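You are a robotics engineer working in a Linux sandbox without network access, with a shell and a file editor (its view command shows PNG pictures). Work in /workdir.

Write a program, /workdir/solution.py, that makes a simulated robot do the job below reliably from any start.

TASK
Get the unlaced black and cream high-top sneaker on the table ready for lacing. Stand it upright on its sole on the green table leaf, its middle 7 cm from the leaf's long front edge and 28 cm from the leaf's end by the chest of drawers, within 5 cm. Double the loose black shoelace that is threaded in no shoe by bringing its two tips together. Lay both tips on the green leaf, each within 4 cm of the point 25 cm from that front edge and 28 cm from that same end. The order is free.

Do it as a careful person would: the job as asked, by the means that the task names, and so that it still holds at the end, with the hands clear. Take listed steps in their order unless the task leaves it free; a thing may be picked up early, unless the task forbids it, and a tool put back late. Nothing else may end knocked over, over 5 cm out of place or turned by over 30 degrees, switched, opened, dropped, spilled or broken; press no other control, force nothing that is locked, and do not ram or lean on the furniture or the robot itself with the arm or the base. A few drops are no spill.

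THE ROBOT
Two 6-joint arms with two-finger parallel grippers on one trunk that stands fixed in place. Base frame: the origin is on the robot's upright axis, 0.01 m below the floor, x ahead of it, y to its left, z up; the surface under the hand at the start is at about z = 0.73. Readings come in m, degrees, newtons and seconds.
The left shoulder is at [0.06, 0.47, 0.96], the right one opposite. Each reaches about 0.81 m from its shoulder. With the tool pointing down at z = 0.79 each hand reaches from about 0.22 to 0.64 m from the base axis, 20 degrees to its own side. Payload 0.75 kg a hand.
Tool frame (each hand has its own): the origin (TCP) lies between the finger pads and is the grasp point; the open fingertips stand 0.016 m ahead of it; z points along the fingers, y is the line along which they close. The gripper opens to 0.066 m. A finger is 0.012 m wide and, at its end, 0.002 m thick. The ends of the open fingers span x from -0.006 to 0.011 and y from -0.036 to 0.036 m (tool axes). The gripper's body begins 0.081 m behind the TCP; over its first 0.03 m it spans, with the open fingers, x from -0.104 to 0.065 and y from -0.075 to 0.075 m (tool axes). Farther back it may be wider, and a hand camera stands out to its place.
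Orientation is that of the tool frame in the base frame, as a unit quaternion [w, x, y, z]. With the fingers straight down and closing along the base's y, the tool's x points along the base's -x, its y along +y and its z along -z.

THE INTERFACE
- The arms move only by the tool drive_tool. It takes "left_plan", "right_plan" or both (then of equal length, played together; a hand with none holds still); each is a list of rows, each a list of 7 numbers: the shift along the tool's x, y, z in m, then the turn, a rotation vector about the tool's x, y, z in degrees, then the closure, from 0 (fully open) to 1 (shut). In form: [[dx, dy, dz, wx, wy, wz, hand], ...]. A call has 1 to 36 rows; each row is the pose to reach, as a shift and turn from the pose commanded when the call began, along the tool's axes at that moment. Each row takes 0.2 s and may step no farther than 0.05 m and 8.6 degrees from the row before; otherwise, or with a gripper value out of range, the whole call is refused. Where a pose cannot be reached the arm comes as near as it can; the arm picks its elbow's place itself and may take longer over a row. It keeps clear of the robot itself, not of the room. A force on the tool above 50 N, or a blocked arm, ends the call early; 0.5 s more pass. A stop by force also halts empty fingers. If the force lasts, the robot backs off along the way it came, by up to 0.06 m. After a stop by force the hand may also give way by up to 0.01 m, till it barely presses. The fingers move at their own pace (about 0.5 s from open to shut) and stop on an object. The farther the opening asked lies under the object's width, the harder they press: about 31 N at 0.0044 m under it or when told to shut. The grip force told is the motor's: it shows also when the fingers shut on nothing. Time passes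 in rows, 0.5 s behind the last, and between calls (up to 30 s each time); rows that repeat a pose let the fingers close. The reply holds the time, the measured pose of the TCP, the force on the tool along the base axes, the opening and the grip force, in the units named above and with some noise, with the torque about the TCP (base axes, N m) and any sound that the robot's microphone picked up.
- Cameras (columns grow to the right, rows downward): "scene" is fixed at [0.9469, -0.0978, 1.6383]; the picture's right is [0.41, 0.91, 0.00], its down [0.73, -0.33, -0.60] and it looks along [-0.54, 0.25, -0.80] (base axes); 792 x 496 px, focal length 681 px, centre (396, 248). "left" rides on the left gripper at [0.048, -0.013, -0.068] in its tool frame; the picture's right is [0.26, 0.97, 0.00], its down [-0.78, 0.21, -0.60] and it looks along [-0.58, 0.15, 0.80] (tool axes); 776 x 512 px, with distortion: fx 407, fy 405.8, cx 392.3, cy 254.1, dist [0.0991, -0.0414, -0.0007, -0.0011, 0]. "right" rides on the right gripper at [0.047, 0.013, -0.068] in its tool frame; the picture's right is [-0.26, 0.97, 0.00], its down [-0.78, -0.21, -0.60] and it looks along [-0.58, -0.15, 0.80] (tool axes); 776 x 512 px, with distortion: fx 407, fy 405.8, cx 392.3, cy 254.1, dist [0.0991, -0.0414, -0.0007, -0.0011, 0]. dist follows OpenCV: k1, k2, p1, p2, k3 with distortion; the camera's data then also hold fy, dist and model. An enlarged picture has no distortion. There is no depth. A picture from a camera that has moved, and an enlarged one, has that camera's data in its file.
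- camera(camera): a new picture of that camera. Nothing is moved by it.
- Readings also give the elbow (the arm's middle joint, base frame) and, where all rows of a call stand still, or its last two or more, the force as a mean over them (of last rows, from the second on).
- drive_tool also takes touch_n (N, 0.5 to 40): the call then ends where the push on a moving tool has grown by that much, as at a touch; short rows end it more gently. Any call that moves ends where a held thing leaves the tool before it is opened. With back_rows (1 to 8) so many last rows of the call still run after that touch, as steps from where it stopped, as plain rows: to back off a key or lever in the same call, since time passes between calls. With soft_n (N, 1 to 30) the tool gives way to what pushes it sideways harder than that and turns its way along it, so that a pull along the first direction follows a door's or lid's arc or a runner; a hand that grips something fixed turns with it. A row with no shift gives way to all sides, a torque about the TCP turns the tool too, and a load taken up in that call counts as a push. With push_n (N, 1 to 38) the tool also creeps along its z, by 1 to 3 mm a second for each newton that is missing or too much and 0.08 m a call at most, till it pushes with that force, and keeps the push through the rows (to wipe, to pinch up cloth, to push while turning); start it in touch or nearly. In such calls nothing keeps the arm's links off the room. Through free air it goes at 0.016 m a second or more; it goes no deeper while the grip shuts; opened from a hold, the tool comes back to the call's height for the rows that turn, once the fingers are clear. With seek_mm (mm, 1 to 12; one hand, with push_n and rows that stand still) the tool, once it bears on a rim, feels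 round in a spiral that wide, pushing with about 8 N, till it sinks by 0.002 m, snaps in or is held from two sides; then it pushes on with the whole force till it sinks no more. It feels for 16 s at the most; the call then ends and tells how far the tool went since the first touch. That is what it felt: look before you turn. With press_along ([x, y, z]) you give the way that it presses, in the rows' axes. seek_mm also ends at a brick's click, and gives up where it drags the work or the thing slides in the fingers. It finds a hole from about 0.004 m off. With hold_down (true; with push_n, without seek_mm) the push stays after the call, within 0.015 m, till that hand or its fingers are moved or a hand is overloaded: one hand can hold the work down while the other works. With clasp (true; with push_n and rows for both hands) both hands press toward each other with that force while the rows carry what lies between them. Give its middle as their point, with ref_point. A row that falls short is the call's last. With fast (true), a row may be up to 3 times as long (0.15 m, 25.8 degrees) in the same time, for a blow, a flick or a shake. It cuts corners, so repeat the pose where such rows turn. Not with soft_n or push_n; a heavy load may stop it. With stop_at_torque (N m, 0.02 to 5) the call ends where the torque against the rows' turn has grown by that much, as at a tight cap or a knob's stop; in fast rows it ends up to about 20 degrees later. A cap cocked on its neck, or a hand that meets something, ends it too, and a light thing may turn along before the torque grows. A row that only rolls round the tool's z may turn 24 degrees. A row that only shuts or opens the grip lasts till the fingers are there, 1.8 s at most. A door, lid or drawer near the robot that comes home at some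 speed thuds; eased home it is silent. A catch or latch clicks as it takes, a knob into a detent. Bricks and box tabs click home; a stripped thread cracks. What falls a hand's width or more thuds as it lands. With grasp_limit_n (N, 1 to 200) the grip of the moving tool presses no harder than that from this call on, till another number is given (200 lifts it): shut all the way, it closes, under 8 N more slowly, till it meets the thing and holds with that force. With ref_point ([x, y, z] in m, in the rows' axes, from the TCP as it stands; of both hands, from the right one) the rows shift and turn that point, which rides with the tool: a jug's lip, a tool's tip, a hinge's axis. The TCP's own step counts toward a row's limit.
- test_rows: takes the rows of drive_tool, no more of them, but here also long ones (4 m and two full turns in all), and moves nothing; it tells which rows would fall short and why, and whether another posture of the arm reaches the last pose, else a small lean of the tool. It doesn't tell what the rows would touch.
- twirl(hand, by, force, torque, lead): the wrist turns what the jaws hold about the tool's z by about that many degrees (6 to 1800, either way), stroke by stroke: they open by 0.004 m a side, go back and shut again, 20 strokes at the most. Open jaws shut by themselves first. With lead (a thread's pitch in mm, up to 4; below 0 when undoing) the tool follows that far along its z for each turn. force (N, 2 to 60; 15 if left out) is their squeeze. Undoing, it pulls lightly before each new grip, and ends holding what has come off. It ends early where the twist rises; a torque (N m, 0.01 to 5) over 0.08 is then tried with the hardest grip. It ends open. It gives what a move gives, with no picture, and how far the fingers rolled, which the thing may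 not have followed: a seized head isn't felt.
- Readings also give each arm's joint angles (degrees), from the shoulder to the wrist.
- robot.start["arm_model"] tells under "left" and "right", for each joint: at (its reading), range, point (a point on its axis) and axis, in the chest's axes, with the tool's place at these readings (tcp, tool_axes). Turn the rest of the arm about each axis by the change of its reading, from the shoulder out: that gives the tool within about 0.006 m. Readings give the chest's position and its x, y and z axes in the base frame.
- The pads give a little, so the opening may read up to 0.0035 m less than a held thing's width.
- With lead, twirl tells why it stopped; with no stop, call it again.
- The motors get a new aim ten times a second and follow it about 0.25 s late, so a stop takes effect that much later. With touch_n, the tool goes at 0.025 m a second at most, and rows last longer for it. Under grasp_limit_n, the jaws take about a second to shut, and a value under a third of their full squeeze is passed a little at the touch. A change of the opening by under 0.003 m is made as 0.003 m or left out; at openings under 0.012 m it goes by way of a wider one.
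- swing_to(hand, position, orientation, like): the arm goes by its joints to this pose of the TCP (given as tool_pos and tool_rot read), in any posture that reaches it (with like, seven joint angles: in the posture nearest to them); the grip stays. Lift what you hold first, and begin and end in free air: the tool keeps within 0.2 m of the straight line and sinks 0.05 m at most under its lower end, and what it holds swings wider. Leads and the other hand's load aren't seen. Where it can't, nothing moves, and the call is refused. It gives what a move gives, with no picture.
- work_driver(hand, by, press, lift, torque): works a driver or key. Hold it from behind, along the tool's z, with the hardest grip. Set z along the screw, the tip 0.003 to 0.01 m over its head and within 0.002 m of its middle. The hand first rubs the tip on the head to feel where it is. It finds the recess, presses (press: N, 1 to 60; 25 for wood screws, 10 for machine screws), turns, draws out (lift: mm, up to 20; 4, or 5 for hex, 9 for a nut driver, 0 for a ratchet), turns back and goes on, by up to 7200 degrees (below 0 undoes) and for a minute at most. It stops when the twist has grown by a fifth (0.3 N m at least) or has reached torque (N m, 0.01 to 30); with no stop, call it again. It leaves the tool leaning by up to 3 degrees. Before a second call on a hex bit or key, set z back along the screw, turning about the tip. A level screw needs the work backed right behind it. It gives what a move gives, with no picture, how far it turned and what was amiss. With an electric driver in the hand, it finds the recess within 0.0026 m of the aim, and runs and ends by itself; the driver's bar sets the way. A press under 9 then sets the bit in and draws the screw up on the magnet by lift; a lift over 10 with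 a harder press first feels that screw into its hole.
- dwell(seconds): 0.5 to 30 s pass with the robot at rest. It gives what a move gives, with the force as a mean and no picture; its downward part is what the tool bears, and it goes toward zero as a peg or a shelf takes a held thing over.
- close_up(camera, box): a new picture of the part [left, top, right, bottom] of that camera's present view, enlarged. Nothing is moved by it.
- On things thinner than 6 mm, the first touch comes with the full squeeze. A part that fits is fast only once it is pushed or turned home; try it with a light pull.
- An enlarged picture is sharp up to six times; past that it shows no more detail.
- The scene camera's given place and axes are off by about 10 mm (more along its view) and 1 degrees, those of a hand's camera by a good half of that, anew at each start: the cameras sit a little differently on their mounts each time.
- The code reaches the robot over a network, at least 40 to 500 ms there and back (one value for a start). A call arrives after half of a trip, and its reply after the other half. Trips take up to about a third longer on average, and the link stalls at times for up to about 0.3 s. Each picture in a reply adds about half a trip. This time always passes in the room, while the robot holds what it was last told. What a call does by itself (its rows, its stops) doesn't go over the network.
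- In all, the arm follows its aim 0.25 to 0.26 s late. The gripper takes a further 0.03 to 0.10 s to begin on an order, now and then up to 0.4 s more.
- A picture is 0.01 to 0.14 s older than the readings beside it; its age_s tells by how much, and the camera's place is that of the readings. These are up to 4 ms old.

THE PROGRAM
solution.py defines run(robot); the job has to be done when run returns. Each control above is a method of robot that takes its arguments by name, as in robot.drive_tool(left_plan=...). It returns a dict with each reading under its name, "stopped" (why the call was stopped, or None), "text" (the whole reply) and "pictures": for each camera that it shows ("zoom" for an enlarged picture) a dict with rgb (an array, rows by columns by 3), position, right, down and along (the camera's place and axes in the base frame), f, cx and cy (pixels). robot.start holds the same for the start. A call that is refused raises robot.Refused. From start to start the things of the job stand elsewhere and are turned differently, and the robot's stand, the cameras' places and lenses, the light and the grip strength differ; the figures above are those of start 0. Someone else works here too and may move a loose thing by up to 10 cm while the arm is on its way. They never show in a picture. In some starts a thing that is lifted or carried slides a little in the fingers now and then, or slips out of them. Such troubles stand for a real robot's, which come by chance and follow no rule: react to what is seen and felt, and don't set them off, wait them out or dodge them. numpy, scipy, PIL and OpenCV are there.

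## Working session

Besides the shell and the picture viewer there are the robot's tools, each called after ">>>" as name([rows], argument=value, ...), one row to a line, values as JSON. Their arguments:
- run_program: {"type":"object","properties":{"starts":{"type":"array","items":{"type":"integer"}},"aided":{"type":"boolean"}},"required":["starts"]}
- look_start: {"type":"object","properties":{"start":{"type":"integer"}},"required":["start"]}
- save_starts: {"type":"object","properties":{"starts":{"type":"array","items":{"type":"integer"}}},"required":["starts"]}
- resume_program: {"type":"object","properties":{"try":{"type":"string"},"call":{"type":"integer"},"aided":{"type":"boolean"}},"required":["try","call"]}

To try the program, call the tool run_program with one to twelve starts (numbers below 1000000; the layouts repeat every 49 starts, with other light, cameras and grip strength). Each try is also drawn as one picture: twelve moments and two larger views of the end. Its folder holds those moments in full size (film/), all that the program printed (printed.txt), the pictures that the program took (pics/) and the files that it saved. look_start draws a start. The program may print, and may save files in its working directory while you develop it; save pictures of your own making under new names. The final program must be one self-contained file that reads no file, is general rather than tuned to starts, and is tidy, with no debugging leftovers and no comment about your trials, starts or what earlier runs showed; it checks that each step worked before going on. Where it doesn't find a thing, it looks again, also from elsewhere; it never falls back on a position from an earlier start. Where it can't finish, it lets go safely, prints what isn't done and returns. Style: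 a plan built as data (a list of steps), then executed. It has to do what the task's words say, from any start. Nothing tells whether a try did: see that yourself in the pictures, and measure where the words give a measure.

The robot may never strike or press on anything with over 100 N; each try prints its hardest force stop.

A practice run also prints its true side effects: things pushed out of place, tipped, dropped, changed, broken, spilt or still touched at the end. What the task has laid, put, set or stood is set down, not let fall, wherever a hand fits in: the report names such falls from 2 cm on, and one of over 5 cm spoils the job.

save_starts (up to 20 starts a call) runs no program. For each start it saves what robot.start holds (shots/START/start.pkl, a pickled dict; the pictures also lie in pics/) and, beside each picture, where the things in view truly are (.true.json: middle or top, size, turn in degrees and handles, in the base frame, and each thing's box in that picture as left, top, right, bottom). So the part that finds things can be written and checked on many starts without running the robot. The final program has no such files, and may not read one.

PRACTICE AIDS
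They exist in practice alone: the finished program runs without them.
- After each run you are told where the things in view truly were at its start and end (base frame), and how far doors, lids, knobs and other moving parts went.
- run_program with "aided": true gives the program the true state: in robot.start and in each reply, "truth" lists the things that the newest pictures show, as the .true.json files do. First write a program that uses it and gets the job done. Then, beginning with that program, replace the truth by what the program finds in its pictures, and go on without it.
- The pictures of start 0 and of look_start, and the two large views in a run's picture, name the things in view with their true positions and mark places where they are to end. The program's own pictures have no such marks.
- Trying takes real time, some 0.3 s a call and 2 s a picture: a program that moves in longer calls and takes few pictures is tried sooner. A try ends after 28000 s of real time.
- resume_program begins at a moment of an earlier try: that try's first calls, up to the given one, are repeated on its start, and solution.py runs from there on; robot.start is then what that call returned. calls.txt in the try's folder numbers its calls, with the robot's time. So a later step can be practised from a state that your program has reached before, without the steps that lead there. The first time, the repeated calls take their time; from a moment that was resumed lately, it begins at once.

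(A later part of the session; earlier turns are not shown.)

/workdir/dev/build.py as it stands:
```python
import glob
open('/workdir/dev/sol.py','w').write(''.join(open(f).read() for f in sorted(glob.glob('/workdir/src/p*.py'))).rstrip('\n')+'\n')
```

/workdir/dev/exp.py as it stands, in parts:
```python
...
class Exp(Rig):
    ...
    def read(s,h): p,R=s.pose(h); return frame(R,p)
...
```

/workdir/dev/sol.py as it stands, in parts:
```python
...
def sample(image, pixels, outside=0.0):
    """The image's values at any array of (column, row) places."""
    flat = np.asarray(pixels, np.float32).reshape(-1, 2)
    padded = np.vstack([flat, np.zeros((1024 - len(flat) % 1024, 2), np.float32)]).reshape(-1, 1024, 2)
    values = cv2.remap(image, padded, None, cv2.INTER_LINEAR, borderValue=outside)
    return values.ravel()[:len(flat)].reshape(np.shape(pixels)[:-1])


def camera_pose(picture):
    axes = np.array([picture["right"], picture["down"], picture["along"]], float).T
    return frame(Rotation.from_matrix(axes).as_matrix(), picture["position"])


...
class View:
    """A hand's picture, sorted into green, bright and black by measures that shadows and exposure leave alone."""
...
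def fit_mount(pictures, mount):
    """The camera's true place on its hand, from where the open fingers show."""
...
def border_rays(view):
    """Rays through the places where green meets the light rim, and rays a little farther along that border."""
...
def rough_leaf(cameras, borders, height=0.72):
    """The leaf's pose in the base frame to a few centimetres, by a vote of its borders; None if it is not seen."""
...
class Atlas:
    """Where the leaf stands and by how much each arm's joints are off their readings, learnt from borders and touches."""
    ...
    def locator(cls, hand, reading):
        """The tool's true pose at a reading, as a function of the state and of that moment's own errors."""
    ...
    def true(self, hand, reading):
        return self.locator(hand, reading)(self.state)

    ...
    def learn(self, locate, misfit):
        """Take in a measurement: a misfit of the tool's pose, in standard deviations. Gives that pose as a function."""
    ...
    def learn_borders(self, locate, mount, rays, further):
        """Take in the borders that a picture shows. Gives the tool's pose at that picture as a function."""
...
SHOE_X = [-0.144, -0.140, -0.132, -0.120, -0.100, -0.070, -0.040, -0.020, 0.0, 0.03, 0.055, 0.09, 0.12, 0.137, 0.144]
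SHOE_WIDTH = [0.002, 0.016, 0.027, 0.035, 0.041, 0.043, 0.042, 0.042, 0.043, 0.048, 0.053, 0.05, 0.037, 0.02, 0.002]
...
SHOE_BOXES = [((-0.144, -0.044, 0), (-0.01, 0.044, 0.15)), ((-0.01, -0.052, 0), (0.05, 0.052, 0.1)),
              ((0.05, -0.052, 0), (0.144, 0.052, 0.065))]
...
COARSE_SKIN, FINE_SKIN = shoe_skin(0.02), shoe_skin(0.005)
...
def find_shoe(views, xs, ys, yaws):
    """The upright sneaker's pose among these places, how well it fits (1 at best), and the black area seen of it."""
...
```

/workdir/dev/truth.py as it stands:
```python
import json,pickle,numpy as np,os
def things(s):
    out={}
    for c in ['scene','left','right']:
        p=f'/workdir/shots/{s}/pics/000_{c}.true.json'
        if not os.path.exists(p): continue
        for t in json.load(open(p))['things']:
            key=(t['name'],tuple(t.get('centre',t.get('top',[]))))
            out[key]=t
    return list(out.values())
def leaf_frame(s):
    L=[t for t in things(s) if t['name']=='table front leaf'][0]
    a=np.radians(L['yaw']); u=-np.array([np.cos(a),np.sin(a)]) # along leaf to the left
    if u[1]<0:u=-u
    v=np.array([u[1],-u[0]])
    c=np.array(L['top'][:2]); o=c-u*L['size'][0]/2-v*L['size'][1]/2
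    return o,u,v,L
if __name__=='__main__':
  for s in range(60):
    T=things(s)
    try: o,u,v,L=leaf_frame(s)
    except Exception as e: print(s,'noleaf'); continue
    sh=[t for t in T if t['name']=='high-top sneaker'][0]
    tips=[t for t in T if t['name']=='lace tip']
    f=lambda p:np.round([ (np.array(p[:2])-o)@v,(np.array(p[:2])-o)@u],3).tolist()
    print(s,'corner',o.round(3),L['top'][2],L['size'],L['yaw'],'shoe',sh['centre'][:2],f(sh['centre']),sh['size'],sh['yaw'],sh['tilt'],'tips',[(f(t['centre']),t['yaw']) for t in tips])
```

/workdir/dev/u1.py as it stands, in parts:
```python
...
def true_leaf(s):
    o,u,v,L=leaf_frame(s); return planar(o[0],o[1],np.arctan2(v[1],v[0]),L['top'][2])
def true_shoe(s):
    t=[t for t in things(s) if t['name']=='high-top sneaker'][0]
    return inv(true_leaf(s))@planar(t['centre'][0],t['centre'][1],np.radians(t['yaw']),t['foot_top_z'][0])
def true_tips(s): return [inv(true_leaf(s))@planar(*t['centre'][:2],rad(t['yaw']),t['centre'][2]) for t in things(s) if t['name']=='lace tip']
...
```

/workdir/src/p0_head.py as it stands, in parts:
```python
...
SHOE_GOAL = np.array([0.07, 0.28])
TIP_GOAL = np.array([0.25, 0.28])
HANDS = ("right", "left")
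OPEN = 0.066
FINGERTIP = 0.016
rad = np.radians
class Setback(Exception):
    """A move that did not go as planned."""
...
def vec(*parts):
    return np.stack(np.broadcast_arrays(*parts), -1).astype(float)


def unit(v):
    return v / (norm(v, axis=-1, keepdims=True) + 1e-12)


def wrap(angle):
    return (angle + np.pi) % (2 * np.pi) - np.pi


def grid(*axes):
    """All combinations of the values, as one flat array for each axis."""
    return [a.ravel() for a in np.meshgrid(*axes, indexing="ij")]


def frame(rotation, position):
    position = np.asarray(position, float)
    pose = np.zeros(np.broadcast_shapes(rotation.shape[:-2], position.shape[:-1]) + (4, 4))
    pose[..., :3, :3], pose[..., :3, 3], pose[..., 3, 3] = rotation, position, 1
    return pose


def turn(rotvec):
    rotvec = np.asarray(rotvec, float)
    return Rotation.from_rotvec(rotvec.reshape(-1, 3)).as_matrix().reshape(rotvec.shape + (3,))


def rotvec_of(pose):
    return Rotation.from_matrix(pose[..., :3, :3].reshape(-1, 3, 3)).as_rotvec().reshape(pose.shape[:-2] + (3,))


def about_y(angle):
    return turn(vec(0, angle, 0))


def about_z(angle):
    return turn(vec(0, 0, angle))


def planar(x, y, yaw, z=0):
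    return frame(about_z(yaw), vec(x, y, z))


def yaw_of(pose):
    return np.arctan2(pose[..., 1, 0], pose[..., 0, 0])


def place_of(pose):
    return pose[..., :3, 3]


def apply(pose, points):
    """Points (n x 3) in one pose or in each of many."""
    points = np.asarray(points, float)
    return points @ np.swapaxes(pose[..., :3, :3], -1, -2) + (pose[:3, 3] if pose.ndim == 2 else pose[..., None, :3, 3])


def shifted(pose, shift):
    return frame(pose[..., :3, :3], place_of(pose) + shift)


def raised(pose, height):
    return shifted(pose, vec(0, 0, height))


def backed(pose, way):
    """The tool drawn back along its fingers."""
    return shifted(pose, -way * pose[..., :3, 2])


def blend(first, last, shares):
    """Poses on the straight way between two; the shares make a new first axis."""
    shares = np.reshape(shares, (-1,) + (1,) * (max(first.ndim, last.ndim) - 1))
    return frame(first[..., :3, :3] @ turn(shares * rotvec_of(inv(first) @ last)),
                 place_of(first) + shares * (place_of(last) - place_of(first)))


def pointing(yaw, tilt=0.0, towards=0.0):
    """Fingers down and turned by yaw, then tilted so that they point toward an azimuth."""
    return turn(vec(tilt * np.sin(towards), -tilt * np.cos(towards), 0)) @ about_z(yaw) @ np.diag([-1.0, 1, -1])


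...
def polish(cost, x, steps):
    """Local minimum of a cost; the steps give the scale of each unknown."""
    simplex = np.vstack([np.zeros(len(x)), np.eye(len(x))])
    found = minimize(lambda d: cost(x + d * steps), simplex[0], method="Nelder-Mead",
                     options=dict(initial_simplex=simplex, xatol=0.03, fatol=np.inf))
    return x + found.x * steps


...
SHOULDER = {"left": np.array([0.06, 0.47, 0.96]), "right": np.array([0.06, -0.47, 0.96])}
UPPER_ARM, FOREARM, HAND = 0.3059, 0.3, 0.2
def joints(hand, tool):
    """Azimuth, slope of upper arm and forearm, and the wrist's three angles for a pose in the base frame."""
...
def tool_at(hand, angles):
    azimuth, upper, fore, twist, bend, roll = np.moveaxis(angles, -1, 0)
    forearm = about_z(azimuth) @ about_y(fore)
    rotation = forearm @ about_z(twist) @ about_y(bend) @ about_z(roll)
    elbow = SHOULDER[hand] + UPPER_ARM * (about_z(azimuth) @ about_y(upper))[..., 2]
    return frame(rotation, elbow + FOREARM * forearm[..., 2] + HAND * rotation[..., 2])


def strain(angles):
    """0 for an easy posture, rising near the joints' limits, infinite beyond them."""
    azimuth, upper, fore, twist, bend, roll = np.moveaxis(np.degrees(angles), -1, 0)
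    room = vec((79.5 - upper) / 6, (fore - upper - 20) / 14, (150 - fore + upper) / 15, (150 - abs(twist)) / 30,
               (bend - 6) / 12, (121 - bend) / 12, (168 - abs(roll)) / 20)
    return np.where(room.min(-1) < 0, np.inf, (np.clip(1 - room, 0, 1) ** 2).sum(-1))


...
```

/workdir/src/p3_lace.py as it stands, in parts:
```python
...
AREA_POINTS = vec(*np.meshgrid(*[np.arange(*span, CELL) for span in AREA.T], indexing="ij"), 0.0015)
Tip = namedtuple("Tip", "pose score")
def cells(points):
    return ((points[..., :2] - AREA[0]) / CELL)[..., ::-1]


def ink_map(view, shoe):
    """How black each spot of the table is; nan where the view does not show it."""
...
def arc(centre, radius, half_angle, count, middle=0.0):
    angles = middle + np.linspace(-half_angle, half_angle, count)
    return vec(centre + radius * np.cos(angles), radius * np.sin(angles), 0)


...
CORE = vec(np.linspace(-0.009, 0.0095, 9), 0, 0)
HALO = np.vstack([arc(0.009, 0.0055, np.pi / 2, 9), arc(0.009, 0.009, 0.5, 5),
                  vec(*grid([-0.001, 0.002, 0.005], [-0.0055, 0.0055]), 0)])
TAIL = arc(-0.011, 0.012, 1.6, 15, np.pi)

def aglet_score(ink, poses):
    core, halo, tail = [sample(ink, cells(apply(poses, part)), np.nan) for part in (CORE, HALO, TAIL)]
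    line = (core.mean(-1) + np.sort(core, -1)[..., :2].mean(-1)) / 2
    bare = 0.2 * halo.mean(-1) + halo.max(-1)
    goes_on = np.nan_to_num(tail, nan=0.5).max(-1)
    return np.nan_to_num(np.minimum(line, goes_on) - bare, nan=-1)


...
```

```bash
cd /workdir/src; python3 - <<'E'
s=open('p3_lace.py').read()
a=s.index("def aglet_score")
s=s[:a]+'''def strands(ink):
    """The ink that belongs to long, narrow lines on the table."""
    dark = ((ink > 0.5) & (AREA_POINTS[..., 1] > 0)).astype(np.uint8)
    blobs = cv2.morphologyEx(dark, cv2.MORPH_OPEN, cv2.getStructuringElement(cv2.MORPH_ELLIPSE, (17, 17)))
    _, labels, stats, _ = cv2.connectedComponentsWithStats(dark & ~cv2.dilate(blobs, np.ones((25, 25), np.uint8)))
    long = (stats[:, cv2.CC_STAT_AREA] > 100) & (np.arange(len(stats)) > 0)
    return np.where(long[labels], ink, 0 * ink)


def aglet_score(ink, strand, poses):
    core, halo, tail = [sample(image, cells(apply(poses, part)), np.nan)
                        for image, part in ((ink, CORE), (ink, HALO), (strand, TAIL))]
    line = (core.mean(-1) + np.sort(core, -1)[..., :2].mean(-1)) / 2
    goes_on = np.nan_to_num(tail, nan=0.3).max(-1)
    return np.nan_to_num(np.minimum(line, goes_on) - halo.max(-1) - 0.2 * halo.mean(-1), nan=-1)


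def find_tips(ink):
    """The lace's free ends: poses at the aglets' middles, with x toward the end. The clearest comes first."""
    strand, spots = strands(ink), AREA_POINTS[(ink > 0.25) & (AREA_POINTS[..., 1] > -0.012)]
    ring = arc(0, 0.008, np.pi * 15 / 16, 16)
    around = sample(ink, cells(spots[:, None] + ring), 1.0)
    ends = around.mean(1) < 0.3
    spots, inward = spots[ends], np.clip(around[ends] - 0.2, 0, 1) @ ring
    yaws = np.arctan2(-inward[:, 1], -inward[:, 0])[:, None] + rad([-16, -8, 0, 8, 16])
    poses = (planar(spots[:, :1], spots[:, 1:2], yaws) @ planar(-0.009, 0, 0)).reshape(-1, 4, 4)
    scores, tips = aglet_score(ink, strand, poses), []
    while len(scores) and scores.max() > 0.12 and len(tips) < 8:
        seed = poses[scores.argmax()]
        fit = planar(*polish(lambda p: -aglet_score(ink, strand, planar(*p)), np.r_[seed[:2, 3], yaw_of(seed)],
                             np.array([0.001, 0.001, 0.06])))
        tips.append(Tip(fit, float(aglet_score(ink, strand, fit))))
        scores[apart(poses, seed) < 0.007] = 0
    # Where the ribbon narrows into an aglet it looks like an end as well.
    tips = [tip for tip in tips if not any(
        other is not tip and apart(tip.pose @ planar(0.009, 0, 0), other.pose @ planar(-0.008, 0, 0)) < 0.008 for other in tips)]
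    return sorted(tips, key=lambda tip: -tip.score)


'''
open('p3_lace.py','w').write(s)
s=open('p0_head.py').read()
s=s.replace('''def apply(pose, points):''','''def apart(first, second):
    return norm(place_of(first) - place_of(second), axis=-1)


def apply(pose, points):''')
open('p0_head.py','w').write(s)
E
cat > p4_plan.py <<'E'
# ---------------------------------------------------------------- planning

# The robot's own platform (base frame), and the room left to the things behind and beside the leaf.
PLATFORM = ((-0.4, -0.65, 0.76), (0.175, 0.65, 0.835))
LOW_THINGS = [((0.5, -0.1, 0), (1, 1.3, 0.04)), ((0.34, 0.57, 0), (1, 1.3, 0.07))]
TALL_THINGS = [((0.62, -0.1, 0), (1, 1.3, 0.25)), ((0.25, 0.86, 0), (1, 1.3, 0.17)), ((0.35, -1, 0), (1, -0.15, 0.3))]
BODY = np.vstack([vec(*grid([-0.04, 0, 0.04], np.linspace(-0.075, 0.075, 5), [-0.081, -0.125])),
                  vec(*grid([-0.104, -0.07, 0.065], [-0.04, 0, 0.04], [-0.081, -0.125])),
                  vec(*grid([0.065], [-0.03, 0.03], [-0.06])), vec(*grid([-0.04, 0.04], [-0.04, 0.04], [-0.17, -0.22]))])
SOLE = np.vstack([vec(SHOE_X, side * np.array(SHOE_WIDTH), 0) for side in (-1, 1)])
PAD = np.array([0.003, 0, FINGERTIP])
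SHOE_OPENING, TIP_OPENING = 0.05, 0.03
SHOE_LIFT, TIP_LIFT = 0.035, 0.018
SHARES = np.linspace(0, 1, 13)
Carry = namedtuple("Carry", "cost hand path")


def distance_to(boxes, points):
    """From the nearest of the points to the nearest of the boxes; below zero inside one."""
    gaps = [np.maximum(np.array(low) - points, points - np.array(high)) for low, high in boxes]
    return np.min([norm(np.maximum(gap, 0), axis=-1) + np.minimum(gap.max(-1), 0) for gap in gaps], (0, -1))


def finger_points(opening):
    back, x, side = grid([0, 0.03, 0.06], [-1, 1], [-1, 1])
    return vec(PAD[0] + x * (0.005 + 0.26 * back), side * (opening / 2 + 0.003 + 0.35 * back), FINGERTIP - back)


def clearance(tools, leaf, shoe, opening):
    """The least room between the hand and its surroundings. The fingers may touch the table."""
    body = apply(tools, BODY)
    whole = np.concatenate([body, apply(tools, finger_points(opening))], -2)
    rooms = [body[..., 2].min(-1), distance_to(LOW_THINGS, body), distance_to(TALL_THINGS, whole),
             distance_to([PLATFORM], apply(leaf, whole))]
    if shoe is not None:
        rooms.append(distance_to(SHOE_BOXES, apply(inv(shoe), whole)))
    return np.min(rooms, 0)


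def crowding(room):
    return np.where(room < 0.004, np.inf, (np.clip(0.03 - room, 0, 1) / 0.015) ** 2)


def effort(hand, atlas, paths):
    """The worst strain along paths (their first axis) of tool poses; infinite where the wrist would have to spin round."""
    middle = atlas.reading(hand, frame(pointing(0), [0.25, 0.28, 0.1]))
    drift = place_of(middle) - apply(atlas.leaf, [0.25, 0.28, 0.1])
    angles = joints(hand, shifted(atlas.leaf @ paths, drift))
    spins = (abs(np.diff(angles, axis=0)) > 1.5).any((0, -1))
    return np.where(spins, np.inf, strain(angles).max(0))


def within_reach(hand, reading):
    """The pose, drawn toward the shoulder if the arm would have to stretch out for it."""
    wrist = place_of(backed(reading, HAND)) - SHOULDER[hand]
    return shifted(reading, -unit(wrist) * max(norm(wrist) - 0.585, 0))


def collar_grips():
    """Tool poses that pinch the wall of the collar, in the sneaker's frame, and how awkward each is."""
    around, tilt, lean, flip = grid(rad(np.arange(-100, 101, 20)), rad(np.arange(-42, 43, 7)), rad([-8, 0, 8]), [0, np.pi])
    rim = vec(-0.083 - 0.042 * np.cos(around), 0.032 * np.sin(around), 0.143)
    outward = np.arctan2(np.sin(around) / 0.032, -np.cos(around) / 0.042)
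    rotation = about_z(outward) @ about_y(-rad(5) - lean) @ turn(vec(tilt, 0, 0)) @ pointing(flip - np.pi / 2)
    curved = 1 + np.cos(around) ** 2
    return (backed(frame(rotation, rim - PAD[0] * rotation[..., 0]), -0.024),
            curved * (tilt / rad(20)) ** 2 + (lean / rad(7)) ** 2 + 0.5 * (around / rad(90)) ** 2)


def shoe_places(leaf, lace):
    """Places for the sneaker along the front edge, one for either way round, clear of the platform and the lace."""
    for heading in (-np.pi / 2, np.pi / 2):
        dx, dy, skew = grid(np.arange(-0.012, 0.037, 0.004), np.arange(-0.02, 0.021, 0.01), rad([-8, -4, 0, 4, 8]))
        poses = planar(SHOE_GOAL[0] + dx, SHOE_GOAL[1] + dy, heading + skew)
        room = apply(leaf @ poses, SOLE)[..., 0].min(-1) - PLATFORM[1][0]
        trodden = sample(lace, cells(apply(poses, FINE_SKIN[0][::3] * [1.03, 1.15, 0]))).mean(-1)
        cost = ((dx - 0.003) ** 2 + dy ** 2) / 0.02 ** 2 + (skew / rad(10)) ** 2 + (np.clip(0.018 - room, 0, 1) / 0.006) ** 2
        cost += 30 * np.sqrt(trodden)
        yield poses[cost.argmin()], cost.min()


def shoe_paths(leaf, shoe, lace):
    """Ways for the sneaker to its goal, or else to a place part way, that sweep nothing aside; and their costs."""
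    halfway = [(planar(0.22, 0.28, yaw_of(shoe) + by), 40) for by in rad([-60, 0, 60]) if shoe[0, 3] > 0.26 or by]
    for (goal, cost), way_round, pivot, (begin, end) in product(
            [*shoe_places(leaf, lace), *halfway], (-1, 0, 1), (-0.1, 0, 0.08), ((0, 1), (0.2, 0.8), (0.4, 0.9), (0, 0.6))):
        by = wrap(yaw_of(goal) - yaw_of(shoe)) + 2 * np.pi * way_round
        if abs(by) > rad(215):
            continue
        centres = place_of(blend(shoe @ planar(pivot, 0, 0), goal @ planar(pivot, 0, 0), SHARES))
        yaws = yaw_of(shoe) + by * np.interp(SHARES, [begin, end], [0, 1])
        path = planar(centres[:, 0], centres[:, 1], yaws) @ planar(-pivot, 0, 0)
        soles = apply(path, SOLE) + [0, 0, 0.02]
        behind, before = distance_to(LOW_THINGS, soles), apply(leaf, soles)[..., 0].min(-1) - PLATFORM[1][0]
        squeeze = max(min(behind[0], 0.02) - behind.min(), min(before[[0, -1]].min(), 0.03) - before.min(), 0)
        if squeeze < 0.015:
            yield path, cost + (by / rad(110)) ** 2 + (squeeze / 0.005) ** 2 + 0.2 * (1 - end + begin)


def plan_shoe(atlas, shoe, lace):
    """The best pinch of the collar together with the tool's way from there to where the sneaker is set down."""
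    grips, awkward = collar_grips()
    ways, options = list(shoe_paths(atlas.leaf, shoe, lace)), []
    for hand in HANDS:
        first = awkward + effort(hand, atlas, np.array([shoe @ grips, backed(shoe @ grips, 0.055)]))
        chosen = [i for i in np.argsort(first)[:200] if np.isfinite(first[i])]
        for path, cost in ways if chosen else []:
            tools = path[:, None] @ grips[chosen]
            costs = cost + first[chosen] + effort(hand, atlas, np.concatenate([raised(tools, SHOE_LIFT), tools[-1:]]))
            options += [Carry(costs[i], hand, tools[:, i]) for i in np.argsort(costs)[:4]]
    options = [option._replace(cost=option.cost + crowding(clearance(option.path, atlas.leaf, None, SHOE_OPENING).min()))
               for option in sorted(options, key=lambda option: option.cost)[:100]]
    return cheapest(options, "the sneaker is out of reach")


def cheapest(options, complaint):
    options = [option for option in options if np.isfinite(option.cost)]
    if not options:
        raise Setback(complaint)
    return min(options, key=lambda option: option.cost)


def on_pad(rotation, point):
    """The tool with the middle of its fingertips on a point of the table."""
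    return frame(rotation, point - rotation @ PAD + vec(0, 0, 0.005 * abs(rotation[..., 2, 0])))


def plan_tip(atlas, shoe, tip, spot):
    """The best pinch of an aglet together with the tool's way to the spot, or to where the other hand can take over."""
    options, natural = [], np.pi + rad(25) * np.sign(spot[1] - TIP_GOAL[1])
    for hand, flip in product(HANDS, (0, np.pi)):
        def cost_of(tools, opening):
            return (effort(hand, atlas, np.array([tools, raised(tools, 0.03)]))
                    + crowding(clearance(tools, atlas.leaf, shoe, opening)))

        swivel, tilt = grid(rad(np.arange(-45, 46, 15)), rad(np.arange(-40, 41, 8)))
        picks = on_pad(about_z(yaw_of(tip) + swivel) @ about_y(tilt) @ pointing(flip), apply(tip, [-0.002, 0, 0]))
        first = cost_of(picks, TIP_OPENING) + (swivel / rad(20)) ** 2 + (tilt / rad(22)) ** 2
        if not np.isfinite(first.min()):
            continue
        outward = spot - apply(inv(atlas.leaf), SHOULDER[hand])[:2]
        heading, tilt, aside, short = grid(rad(np.arange(0, 360, 15)), rad(np.arange(0, 43, 6)), rad([-25, 0, 25]), [0, 0.08])
        points = np.c_[spot - short[:, None] * [0, np.sign(outward[1])], 0 * short]
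        lays = on_pad(pointing(heading + flip, tilt, np.arctan2(outward[1], outward[0]) + aside), points)
        last = (cost_of(lays, 0.012) + (tilt / rad(30)) ** 2 + (wrap(heading - natural) / rad(50)) ** 2
                + (wrap(heading - yaw_of(tip)) / rad(150)) ** 2 + 30 * (short > 0))
        i, j = grid(np.argsort(first)[:4], np.argsort(last)[:30])
        paths = blend(picks[i], lays[j], SHARES)
        carried = raised(paths, TIP_LIFT)
        costs = first[i] + last[j] + effort(hand, atlas, carried) + crowding(clearance(carried, atlas.leaf, shoe, 0).min(0))
        options.append(Carry(costs.min(), hand, paths[:, costs.argmin()]))
    return cheapest(options, "a lace tip is out of reach")


E
cat > p5_arm.py <<'E'
# ---------------------------------------------------------------- moving

BRISK, GENTLE, SLOW = (0.035, rad(7)), (0.014, rad(5)), (0.007, rad(3))


class Arm:
    """One arm. Every move is reckoned from the pose that was last read, which takes out sag and friction as it goes."""

    def __init__(self, robot, hand):
        self.robot, self.hand, self.closure = robot, hand, 0.0
        self.note(robot.start)
        self.first_picture = robot.start["pictures"][hand]
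        self.mount = self.given_mount = inv(self.reading) @ camera_pose(self.first_picture)

    def note(self, reply):
        w, x, y, z = reply[self.hand + "_tool_rot"]
        self.reading = frame(Rotation.from_quat([x, y, z, w]).as_matrix(), reply[self.hand + "_tool_pos"])
        self.opening, self.squeeze = reply[self.hand + "_opening"], reply[self.hand + "_finger_force"]

    def send(self, rows):
        reply = self.robot.drive_tool(**{self.hand + "_plan": [[*map(float, row), self.closure] for row in rows]})
        self.note(reply)
        if reply["stopped"]:
            raise Setback(f"the {self.hand} hand was stopped: {reply['stopped']}")

    def drive(self, readings, pace=BRISK, rest=0):
        """Pass through the poses (base frame, as they are to read), and rest for some rows at the last."""
        poses = [self.reading]
        for target in readings:
            steps = max(apart(poses[-1], target) / pace[0], norm(rotvec_of(inv(poses[-1]) @ target)) / pace[1])
            poses += list(blend(poses[-1], target, np.linspace(0, 1, int(steps) + 2)[1:]))
        poses = np.array(poses + poses[-1:] * rest)
        for first in range(0, len(poses) - 1, 20):
            steps = inv(poses[first]) @ poses[first + 1:first + 21]
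            self.send(np.c_[place_of(steps), np.degrees(rotvec_of(steps))])

    def grip(self, opening):
        self.closure = float(np.clip(1 - opening / OPEN, 0, 1))
        self.send(np.zeros((3, 6)))

    def picture(self):
        """A picture, with the tool's reading at that moment."""
        picture = self.robot.camera(camera=self.hand)["pictures"][self.hand]
        return picture, camera_pose(picture) @ inv(self.given_mount)


def perch(hand, position, yaw, tilt, towards):
    """A pose in the base frame as given for the right hand, mirrored for the left."""
    side = 1 if hand == "right" else -1
    return frame(pointing(side * rad(yaw), rad(tilt), side * rad(towards)), np.array(position) * [1, side, 1])


E
cat > p6_job.py <<'E'
# ---------------------------------------------------------------- the job

PARK = ((0.33, -0.36, 1.15), -135, 35, 25)
OUTLOOKS = [[((0.36, -0.13, 1.17), -115, 38, 45), ((0.42, -0.08, 1.17), -115, 52, 45)],
            [((0.42, -0.26, 1.13), -150, 30, 25), ((0.3, -0.15, 1.15), 0, 0, 0)],
            [((0.46, -0.16, 1.05), -80, 35, 50), ((0.44, -0.3, 1.05), -170, 20, 20)]]


class Job:
    def __init__(self, robot):
        self.arms = {hand: Arm(robot, hand) for hand in HANDS}
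        self.atlas = self.shoe = None
        self.lace = np.zeros(AREA_POINTS.shape[:2], np.float32)
        self.leads, self.laid, self.rounds = [], [], 0

    # ---- moves

    def tool(self, arm):
        return self.atlas.true(arm.hand, arm.reading)

    def travel(self, arm, reading):
        """Through free air to a pose (base frame), no higher than it takes to stay clear of everything."""
        leaf = self.atlas.leaf if self.atlas else planar(0, 0, 0, 0.73)
        for height in (0, 0.08, 0.14, 0.2, 0.26) if self.shoe is not None else (0.28,):
            ends = np.array([within_reach(arm.hand, raised(pose, max(leaf[2, 3] + height - pose[2, 3], 0)))
                             for pose in (arm.reading, reading)])
            first, last = joints(arm.hand, ends)
            way = tool_at(arm.hand, np.linspace(first, last, 2 + int(abs(last - first).max() / rad(12))))
            tools = inv(leaf) @ way
            room = np.minimum(clearance(tools, leaf, self.shoe, arm.opening), tools[:, 2, 3] - FINGERTIP)
            if room.min() > min(0.04, room[0] - 0.003, room[-1] - 0.003):
                break
        arm.drive([*way, reading], rest=2)

    def park(self, arm):
        if apart(arm.reading, perch(arm.hand, *PARK)) > 0.04:
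            self.travel(arm, perch(arm.hand, *PARK))

    def take_turn(self, hand):
        """The arm that is to work, once the other is out of its way."""
        for other in HANDS:
            if other != hand:
                self.park(self.arms[other])
        return self.arms[hand]

    def hover(self, arm, tool):
        self.travel(arm, within_reach(arm.hand, self.atlas.reading(arm.hand, tool)))

    def reach(self, arm, tool, pace=GENTLE, slack=0.003, tries=3):
        """Straight to a pose, with corrections until the arm has got there."""
        reading = self.atlas.reading(arm.hand, tool)
        for _ in range(tries):
            arm.drive([reading], pace)
            if apart(arm.reading, reading) < slack:
                break

    def touch_down(self, arm, tool):
        """Sink to a pose and on from there, until something bears the hand."""
        arm.drive([self.atlas.reading(arm.hand, tool)], SLOW)
        for _ in range(8):
            before = arm.reading
            arm.drive([raised(before, -0.005)], SLOW)
            if before[2, 3] - arm.reading[2, 3] < 0.002 and self.tool(arm)[2, 3] < tool[2, 3] + 0.03:
                return
        raise Setback("the table was not felt")

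    def withdraw(self, arm, way):
        for _ in range(2):
            start = arm.reading
            arm.drive([within_reach(arm.hand, raised(backed(start, 0.7 * way), 0.3 * way))], GENTLE)
            way -= apart(start, arm.reading)
            if way < 0.02:
                break

    def carry(self, arm, path, lift, holds):
        """Lift what is pinched a little and take it along the path, feeling after every stretch that it is still there."""
        self.reach(arm, raised(path[0], lift), SLOW, slack=0.008)
        for stretch in np.array_split(raised(path[1:], lift), 6):
            if not holds():
                raise Setback("it slipped out of the fingers")
            arm.drive([self.atlas.reading(arm.hand, tool) for tool in stretch], GENTLE)
        self.reach(arm, raised(path[-1], 0.8 * lift), slack=0.005, tries=2)

    def let_go(self):
        """After a setback: set down whatever is held, open, and rise clear of it."""
        for arm in self.arms.values():
            if self.atlas and self.tool(arm)[2, 3] < 0.2:
                if arm.closure == 1:
                    if arm.opening > 0.0007:
                        self.touch_down(arm, self.tool(arm))
                    arm.grip(SHOE_OPENING if arm.opening > 0.006 else 0.015)
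                self.withdraw(arm, 0.09)
            if arm.closure:
                arm.grip(OPEN)

    # ---- looks

    def look(self, arm):
        picture, reading = arm.picture()
        view = View(picture, arm.mount, arm.opening)
        view.pose = self.atlas.learn_borders(Atlas.locator(arm.hand, reading), arm.mount, *border_rays(view))() @ arm.mount
        return view

    def outlooks(self):
        """Each arm in turn at its places high over the table; later rounds look from elsewhere as well."""
        places = OUTLOOKS[0] + (OUTLOOKS[1 + self.rounds % 2] if self.rounds else [])
        self.rounds += 1
        for hand in sorted(HANDS, key=lambda hand: -apart(self.arms[hand].reading, perch(hand, *PARK))):
            arm = self.take_turn(hand)
            for place in places:
                self.travel(arm, perch(hand, *place))
                yield arm

    def take_stock(self, views):
        """Find the sneaker, the lace and whatever may be a tip of it in views from high up."""
        shoe, fit, seen = find_shoe(views, np.arange(0.04, 0.56, 0.02), np.arange(0, 0.52, 0.02), rad(np.arange(0, 360, 15)))
        self.shoe = shoe if fit > 0.2 and seen > 0.01 else None
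        inks = [ink_map(view, self.shoe) for view in views]
        self.lace = (np.sum([strands(ink) > 0.5 for ink in inks], 0) > 0).astype(np.float32)
        found = sorted((tip for ink in inks for tip in find_tips(ink)), key=lambda tip: -tip.score)
        leads = []
        while found:
            near = [tip for tip in found if apart(tip.pose, found[0].pose) < 0.025]
            found = [tip for tip in found if apart(tip.pose, near[0].pose) >= 0.025]
            x, y = near[0].pose[:2, 3]
            usual = 1 if x < 0.35 and y > 0.01 else 0.3
            leads.append(Tip(near[0].pose, usual * sum(tip.score for tip in near[:len(views)])))
        self.leads = sorted(leads, key=lambda tip: -tip.score)[:6]

    def overview(self):
        self.take_stock([self.look(arm) for arm in self.outlooks()])

    def survey(self):
        """Find the leaf, and learn from it how the cameras and the joints are off."""
        for arm in self.arms.values():
            arm.drive([within_reach(arm.hand, raised(arm.reading, max(1.08 - arm.reading[2, 3], 0)))])
        shots = [(arm, *arm.picture()) for arm in self.outlooks()]
        for arm in self.arms.values():
            arm.mount = fit_mount([arm.first_picture] + [picture for who, picture, _ in shots if who is arm], arm.given_mount)
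        views = [View(picture, arm.mount) for arm, picture, _ in shots]
        borders = [border_rays(view) for view in views]
        leaf = rough_leaf([reading @ arm.mount for arm, _, reading in shots], borders)
        if leaf is None:
            raise Setback("the green leaf is not in sight")
        self.atlas = Atlas(leaf)
        tools = [self.atlas.learn_borders(Atlas.locator(arm.hand, reading), arm.mount, *rays)
                 for (arm, _, reading), rays in zip(shots, borders)]
        for view, tool, (arm, _, _) in zip(views, tools, shots):
            view.pose = tool() @ arm.mount
        self.take_stock(views)

    def check_shoe(self, arm):
        """Look at the sneaker from close by, since it may have been moved. Gives how far its collar is from where it was."""
        x, y, yaw = *self.shoe[:2, 3], yaw_of(self.shoe)
        shoe, fit, seen = find_shoe([self.look(arm)], x + np.linspace(-0.03, 0.03, 7), y + np.linspace(-0.03, 0.03, 7),
                                    yaw + rad(np.linspace(-15, 15, 7)))
        collar = planar(-0.085, 0, 0)
        moved = apart(shoe @ collar, self.shoe @ collar)
        if fit < 0.2 or seen < 0.003 or moved > 0.03:
            self.shoe = None
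            raise Setback("the sneaker is not where it was")
        self.shoe = shoe
        return moved

    def close_tips(self, arm):
        return [tip.pose for tip in find_tips(ink_map(self.look(arm), self.shoe)) if tip.score > 0.4]

    # ---- the sneaker

    def stand_shoe(self):
        if self.shoe is None:
            self.overview()
            if self.shoe is None:
                raise Setback("the sneaker is not to be seen upright on the table")
            if self.shoe_stands():
                return
        plan = plan_shoe(self.atlas, self.shoe, self.lace)
        arm, grip = self.take_turn(plan.hand), inv(self.shoe) @ plan.path[0]
        self.hover(arm, backed(plan.path[0], 0.14))
        self.check_shoe(arm)
        self.reach(arm, backed(self.shoe @ grip, 0.06))
        self.check_shoe(arm)
        arm.grip(SHOE_OPENING)
        self.reach(arm, backed(self.shoe @ grip, 0.055), tries=2)
        for way in (0.028, 0):
            self.reach(arm, backed(self.shoe @ grip, way), SLOW, tries=1)
            if apart(self.tool(arm), backed(self.shoe @ grip, way)) > 0.014 + 0.2 * way:
                self.shoe = None
                raise Setback("a finger did not get into the sneaker")
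        self.shoe = None
        arm.grip(0)
        if not 0.005 < arm.opening < 0.038:
            raise Setback("the collar is not between the fingers")
        path = plan.path.copy()
        path[0] = self.tool(arm)
        self.carry(arm, path, SHOE_LIFT, lambda: arm.opening > 0.004)
        self.touch_down(arm, raised(path[-1], 0.008))
        arm.grip(SHOE_OPENING)
        self.withdraw(arm, 0.09)
        arm.grip(OPEN)
        self.overview()

    def shoe_stands(self):
        return self.shoe is not None and norm(self.shoe[:2, 3] - SHOE_GOAL) < 0.04 and self.shoe[0, 3] > 0.052

    # ---- the lace

    def spot_for(self, tip):
        """Where a tip goes: just to its own side of the goal, or beside the tip that lies there."""
        if not self.laid:
            return TIP_GOAL + [0, 0.009 * np.sign(tip[1, 3] - TIP_GOAL[1])]
        sides = apply(self.laid[0], [[0, 0.018, 0], [0, -0.018, 0]])[:, :2]
        return min(sides, key=lambda spot: norm(spot - TIP_GOAL) + 0.3 * norm(spot - tip[:2, 3]))

    def home_in(self, tip):
        """Bring a hand over what may be a tip, looking ever closer. Gives the arm and its plan, or None if it is no tip."""
        for height in (0.1, 0.1, 0.1, 0.045, 0.045):
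            plan = plan_tip(self.atlas, self.shoe, tip, self.spot_for(tip))
            arm = self.take_turn(plan.hand)
            self.hover(arm, backed(plan.path[0], height))
            seen = [pose for pose in self.close_tips(arm) if all(apart(pose, other) > 0.008 for other in self.laid)]
            if not seen:
                return None
            before, tip = tip, min(seen, key=lambda pose: apart(pose, tip))
            if apart(before, tip) < 0.015 and abs(wrap(yaw_of(before) - yaw_of(tip))) < rad(20):
                return arm, plan, tip @ inv(before) @ plan.path[0]
        return None

    def lay_tip(self):
        if not self.leads:
            self.overview()
        aim = None
        while aim is None:
            if not self.leads:
                raise Setback("no further lace tip is to be seen")
            lead = self.leads.pop(0).pose
            if all(apart(lead, other) > 0.012 for other in self.laid):
                aim = self.home_in(lead)
        arm, plan, pick = aim
        arm.grip(TIP_OPENING)
        self.reach(arm, raised(pick, 0.025))
        self.touch_down(arm, pick)
        self.atlas.learn(Atlas.locator(arm.hand, arm.reading),
                         lambda tool: np.array([apply(tool, finger_points(TIP_OPENING))[:, 2].min() / 0.002]))
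        arm.grip(0)
        self.leads.insert(0, Tip(planar(*apply(pick, PAD)[:2], yaw_of(pick)), 1))
        if not 0.0007 < arm.opening < 0.005:
            raise Setback("the aglet is not between the fingers")
        self.leads.pop(0)
        self.carry(arm, blend(self.tool(arm), plan.path[-1], SHARES), TIP_LIFT, lambda: arm.opening > 0.0005)
        self.touch_down(arm, raised(plan.path[-1], 0.003))
        arm.grip(0.012)
        self.withdraw(arm, 0.09)
        arm.grip(OPEN)
        self.sort_tips(self.close_tips(arm))

    def sort_tips(self, tips):
        """Note which of the tips seen at the goal may stay; the others are to be moved."""
        tips = sorted(tips, key=lambda tip: norm(tip[:2, 3] - TIP_GOAL))
        self.laid = [tip for tip in tips[:2] if norm(tip[:2, 3] - TIP_GOAL) < 0.025 and apart(tip, tips[0]) < 0.03]
        self.leads = [Tip(tip, 1) for tip in tips[len(self.laid):]] + self.leads

    def clear_hands(self):
        for arm in self.arms.values():
            self.park(arm)

    def hands_clear(self):
        return all(apart(arm.reading, perch(hand, *PARK)) < 0.05 for hand, arm in self.arms.items())


Step = namedtuple("Step", "name act done tries")
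PLAN = [
    Step("find the green leaf", Job.survey, lambda job: job.atlas is not None, 3),
    Step("stand the sneaker at its place", Job.stand_shoe, Job.shoe_stands, 7),
    Step("lay one lace tip at its place", Job.lay_tip, lambda job: len(job.laid) >= 1, 6),
    Step("lay the other tip beside it", Job.lay_tip, lambda job: len(job.laid) == 2, 8),
    Step("take the hands clear", Job.clear_hands, Job.hands_clear, 2),
]


def run(robot):
    job = Job(robot)
    for step in PLAN:
        for _ in range(step.tries):
            if step.done(job):
                break
            try:
                step.act(job)
            except (Setback, robot.Refused) as setback:
                print(f"{step.name}: {setback}")
                job.let_go()
    undone = [step.name for step in PLAN if not step.done(job)]
    print("Not done: " + "; ".join(undone) if undone else "Done.")
E
cd ../dev; python3 build.py; cat > u4.py <<'E'
from u1 import *
np.set_printoptions(precision=2,suppress=True,linewidth=200)
lace=np.zeros(AREA_POINTS.shape[:2],np.float32)
def tilt(T): return round(np.degrees(np.arccos(-T[2,2])))
for s in range(49):
    A=Atlas(true_leaf(s)); Sh=true_shoe(s); Sh[2,3]=0; t=time.time()
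    try:
        p=plan_shoe(A,Sh,lace); G=inv(Sh)@p.path[0]; E=p.path[-1]@inv(G)
        out=f"{s} {p.hand[0]} {p.cost:.1f} grip {G[:2,3]*100} tilt {tilt(G)} goal {E[:2,3]} {np.degrees(yaw_of(E)):.0f} turn {np.degrees(np.unwrap(yaw_of(p.path@inv(G)))[-1]-yaw_of(Sh)):.0f}"
    except Setback as e: out=f'{s} {e}'; E=planar(0.08,0.28,1.57)
    t1=time.time()
    for T in true_tips(s):
        T[2,3]=0
        try: q=plan_tip(A,E,T,TIP_GOAL+[0,0.009*np.sign(T[1,3]-0.28)]); out+=f" | {q.hand[0]} {q.cost:.1f} {tilt(q.path[0])} {tilt(q.path[-1])}"
        except Setback as e: out+=f' | {e}'
    print(out)
print(t1-t,time.time()-t1)
E
python3 u4.py
```

```text
/workdir/dev/u4.py:4: RuntimeWarning: invalid value encountered in arccos
  def tilt(T): return round(np.degrees(np.arccos(-T[2,2])))
Traceback (most recent call last):
  File "/workdir/dev/u4.py", line 14, in <module>
    try: q=plan_tip(A,E,T,TIP_GOAL+[0,0.009*np.sign(T[1,3]-0.28)]); out+=f" | {q.hand[0]} {q.cost:.1f} {tilt(q.path[0])} {tilt(q.path[-1])}"
                                                                                                                          ~~~~^^^^^^^^^^^^
  File "/workdir/dev/u4.py", line 4, in tilt
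    def tilt(T): return round(np.degrees(np.arccos(-T[2,2])))
                        ~~~~~^^^^^^^^^^^^^^^^^^^^^^^^^^^^^^^^
ValueError: cannot convert float NaN to integer
```

```bash
cd /workdir/dev; sed -i 's/np.arccos(-T\[2,2\])/np.arccos(min(1,-T[2,2]))/' u4.py; python3 u4.py
```

```text
0 l 0.5 grip [-12.71   0.3 ] tilt 5 goal [0.07 0.28] -90 turn -78 | l 1.3 16 0 | r 1.0 0 24
1 r 5.6 grip [-10.42   3.14] tilt 42 goal [0.07 0.28] 90 turn -85 | l 0.4 0 18 | r 0.4 0 18
2 r 1.6 grip [-9.92  3.23] tilt 15 goal [0.08 0.28] -90 turn 87 | l 0.6 16 6 | r 0.1 0 6
3 r 0.7 grip [-12.71   0.3 ] tilt 5 goal [0.09 0.28] 90 turn 2 | l 0.2 0 0 | r 0.9 16 6
4 r 0.0 grip [-12.71  -0.3 ] tilt 5 goal [0.07 0.28] 90 turn -7 | l 0.5 0 12 | r 1.8 16 12
5 l 4.8 grip [-10.66  -3.09] tilt 35 goal [0.08 0.28] 90 turn -97 | l 0.4 0 0 | r 0.2 0 12
6 r 7.1 grip [-10.39  -2.86] tilt 28 goal [0.1  0.28] -86 turn 9 | l 0.3 0 0 | r 0.3 0 0
7 the sneaker is out of reach | l 0.7 0 12 | r 0.9 8 24
8 r 0.1 grip [-12.71   0.3 ] tilt 5 goal [0.07 0.28] 90 turn 5 | l 0.1 0 0 | r 1.5 0 12
9 l 2.8 grip [-8.2  -3.46] tilt 28 goal [0.07 0.28] -90 turn -33 | l 0.4 0 0
10 l 2.4 grip [-11.92   2.2 ] tilt 22 goal [0.08 0.28] -90 turn 9 | l 0.8 0 0 | r 0.2 0 12
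11 the sneaker is out of reach | l 0.3 0 6 | r 0.9 8 24
12 l 2.1 grip [-12.08  -1.82] tilt 22 goal [0.07 0.28] -90 turn 38 | r 0.4 0 12
13 r 0.1 grip [-12.71   0.3 ] tilt 5 goal [0.07 0.28] 90 turn 31 | l 0.6 0 12 | r 0.9 0 12
14 l 0.5 grip [-12.71  -0.3 ] tilt 5 goal [0.07 0.28] -90 turn -75 | l 0.3 0 6 | r 2.2 0 30
15 r 0.0 grip [-12.71  -0.3 ] tilt 5 goal [0.07 0.28] 90 turn 2 | l 0.8 0 6 | r 0.4 0 18
16 l 1.3 grip [-12.8    0.39] tilt 15 goal [0.07 0.28] 90 turn 64 | r 5.1 0 42
17 l 46.8 grip [-8.92  3.51] tilt 42 goal [0.22 0.28] 86 turn 0 | a lace tip is out of reach | a lace tip is out of reach
18 r 2.5 grip [-12.68   0.66] tilt 22 goal [0.07 0.28] 90 turn -35 | l 0.8 0 24 | r 0.2 0 0
19 l 11.2 grip [-11.62   2.12] tilt 42 goal [0.07 0.28] -90 turn -179 | l 0.6 0 0 | r 3.2 0 42
20 l 5.9 grip [-9.36 -3.53] tilt 42 goal [0.07 0.28] 90 turn -52 | l 0.4 0 6 | r 2.9 16 18
21 l 0.9 grip [-12.71   0.3 ] tilt 5 goal [0.09 0.28] -86 turn -2 | l 0.0 0 0 | r 0.2 0 6
22 r 3.9 grip [-11.8   -2.42] tilt 28 goal [0.07 0.28] 90 turn -15 | l 0.5 0 6 | r 3.6 16 18
23 r 2.4 grip [-9.95  3.19] tilt 22 goal [0.07 0.28] 90 turn 37 | l 1.1 0 0 | r 0.8 0 24
24 r 0.0 grip [-12.71   0.3 ] tilt 5 goal [0.07 0.28] 90 turn -0 | l 0.5 0 18 | r 0.8 0 0
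25 r 0.3 grip [-12.7   -0.59] tilt 9 goal [0.07 0.28] 90 turn -15 | l 0.6 8 6 | r 0.8 0 6
26 l 4.0 grip [-10.6    3.12] tilt 28 goal [0.09 0.28] -86 turn 1 | l 0.2 0 0 | r 1.2 8 6
27 l 0.8 grip [-12.44   1.18] tilt 9 goal [0.07 0.28] -90 turn -19 | l 0.3 0 0 | r 1.2 0 18
28 r 2.4 grip [-12.69  -1.14] tilt 22 goal [0.08 0.28] 90 turn -13 | l 0.7 0 0 | r 1.3 0 12
29 l 7.9 grip [-12.04   1.96] tilt 42 goal [0.07 0.28] 90 turn 9 | r 1.2 16 18 | a lace tip is out of reach
30 r 5.3 grip [-10.86   3.04] tilt 42 goal [0.07 0.28] -90 turn 59 | l 1.3 16 6
31 r 0.7 grip [-12.71   0.3 ] tilt 5 goal [0.07 0.28] 90 turn 90 | l 0.8 0 24
32 l 1.0 grip [-12.56  -0.92] tilt 15 goal [0.07 0.28] -90 turn 28 | l 1.1 16 0 | r 1.6 0 30
33 l 1.6 grip [-11.44  -2.41] tilt 15 goal [0.07 0.28] -90 turn -58 | l 1.1 0 12 | r 1.0 0 18
34 r 0.1 grip [-12.71  -0.3 ] tilt 5 goal [0.07 0.28] 90 turn 40 | l 1.3 0 18 | r 0.2 0 0
35 l 2.0 grip [-12.08  -1.82] tilt 22 goal [0.07 0.28] -90 turn 37 | l 0.0 0 0 | r 0.8 0 24
36 the sneaker is out of reach | l 1.1 0 12 | r 1.2 8 18
37 r 1.1 grip [-11.28  -2.6 ] tilt 15 goal [0.07 0.28] -90 turn -2 | l 1.8 0 24 | r 0.1 0 6
38 r 0.2 grip [-12.71   0.01] tilt 9 goal [0.07 0.28] 90 turn 4 | l 0.4 0 12 | r 0.3 0 6
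39 l 0.3 grip [-12.7    0.59] tilt 9 goal [0.07 0.28] -90 turn -19 | l 0.3 0 6 | r 0.8 0 24
40 r 0.3 grip [-12.71   0.01] tilt 9 goal [0.07 0.28] 90 turn -1 | l 1.6 8 12 | r 0.3 8 6
41 r 3.0 grip [-11.92  -2.2 ] tilt 22 goal [0.09 0.28] 86 turn -7 | l 1.3 0 0 | r 1.6 0 12
42 r 0.9 grip [-10.22   3.08] tilt 15 goal [0.07 0.28] 90 turn 21 | l 1.2 0 6 | r 2.1 16 12
43 l 0.9 grip [-12.71   0.3 ] tilt 5 goal [0.09 0.28] -90 turn -2 | l 0.1 0 0 | r 0.9 0 18
44 r 0.0 grip [-12.71  -0.3 ] tilt 5 goal [0.07 0.28] 90 turn 3 | l 1.0 0 6 | r 0.2 0 12
45 r 1.8 grip [-12.71  -0.3 ] tilt 5 goal [0.1  0.28] 86 turn 5
46 l 0.3 grip [-12.43  -1.19] tilt 9 goal [0.07 0.28] -90 turn 15 | l 0.2 0 0 | r 1.2 8 18
47 r 1.0 grip [-12.7   -0.59] tilt 9 goal [0.09 0.28] 94 turn -5 | l 2.1 0 18 | r 1.5 16 0
48 r 5.1 grip [-10.17   3.19] tilt 35 goal [0.07 0.28] 90 turn -84 | l 0.4 0 12 | r 1.5 0 12
0.16410470008850098 0.5893247127532959
```

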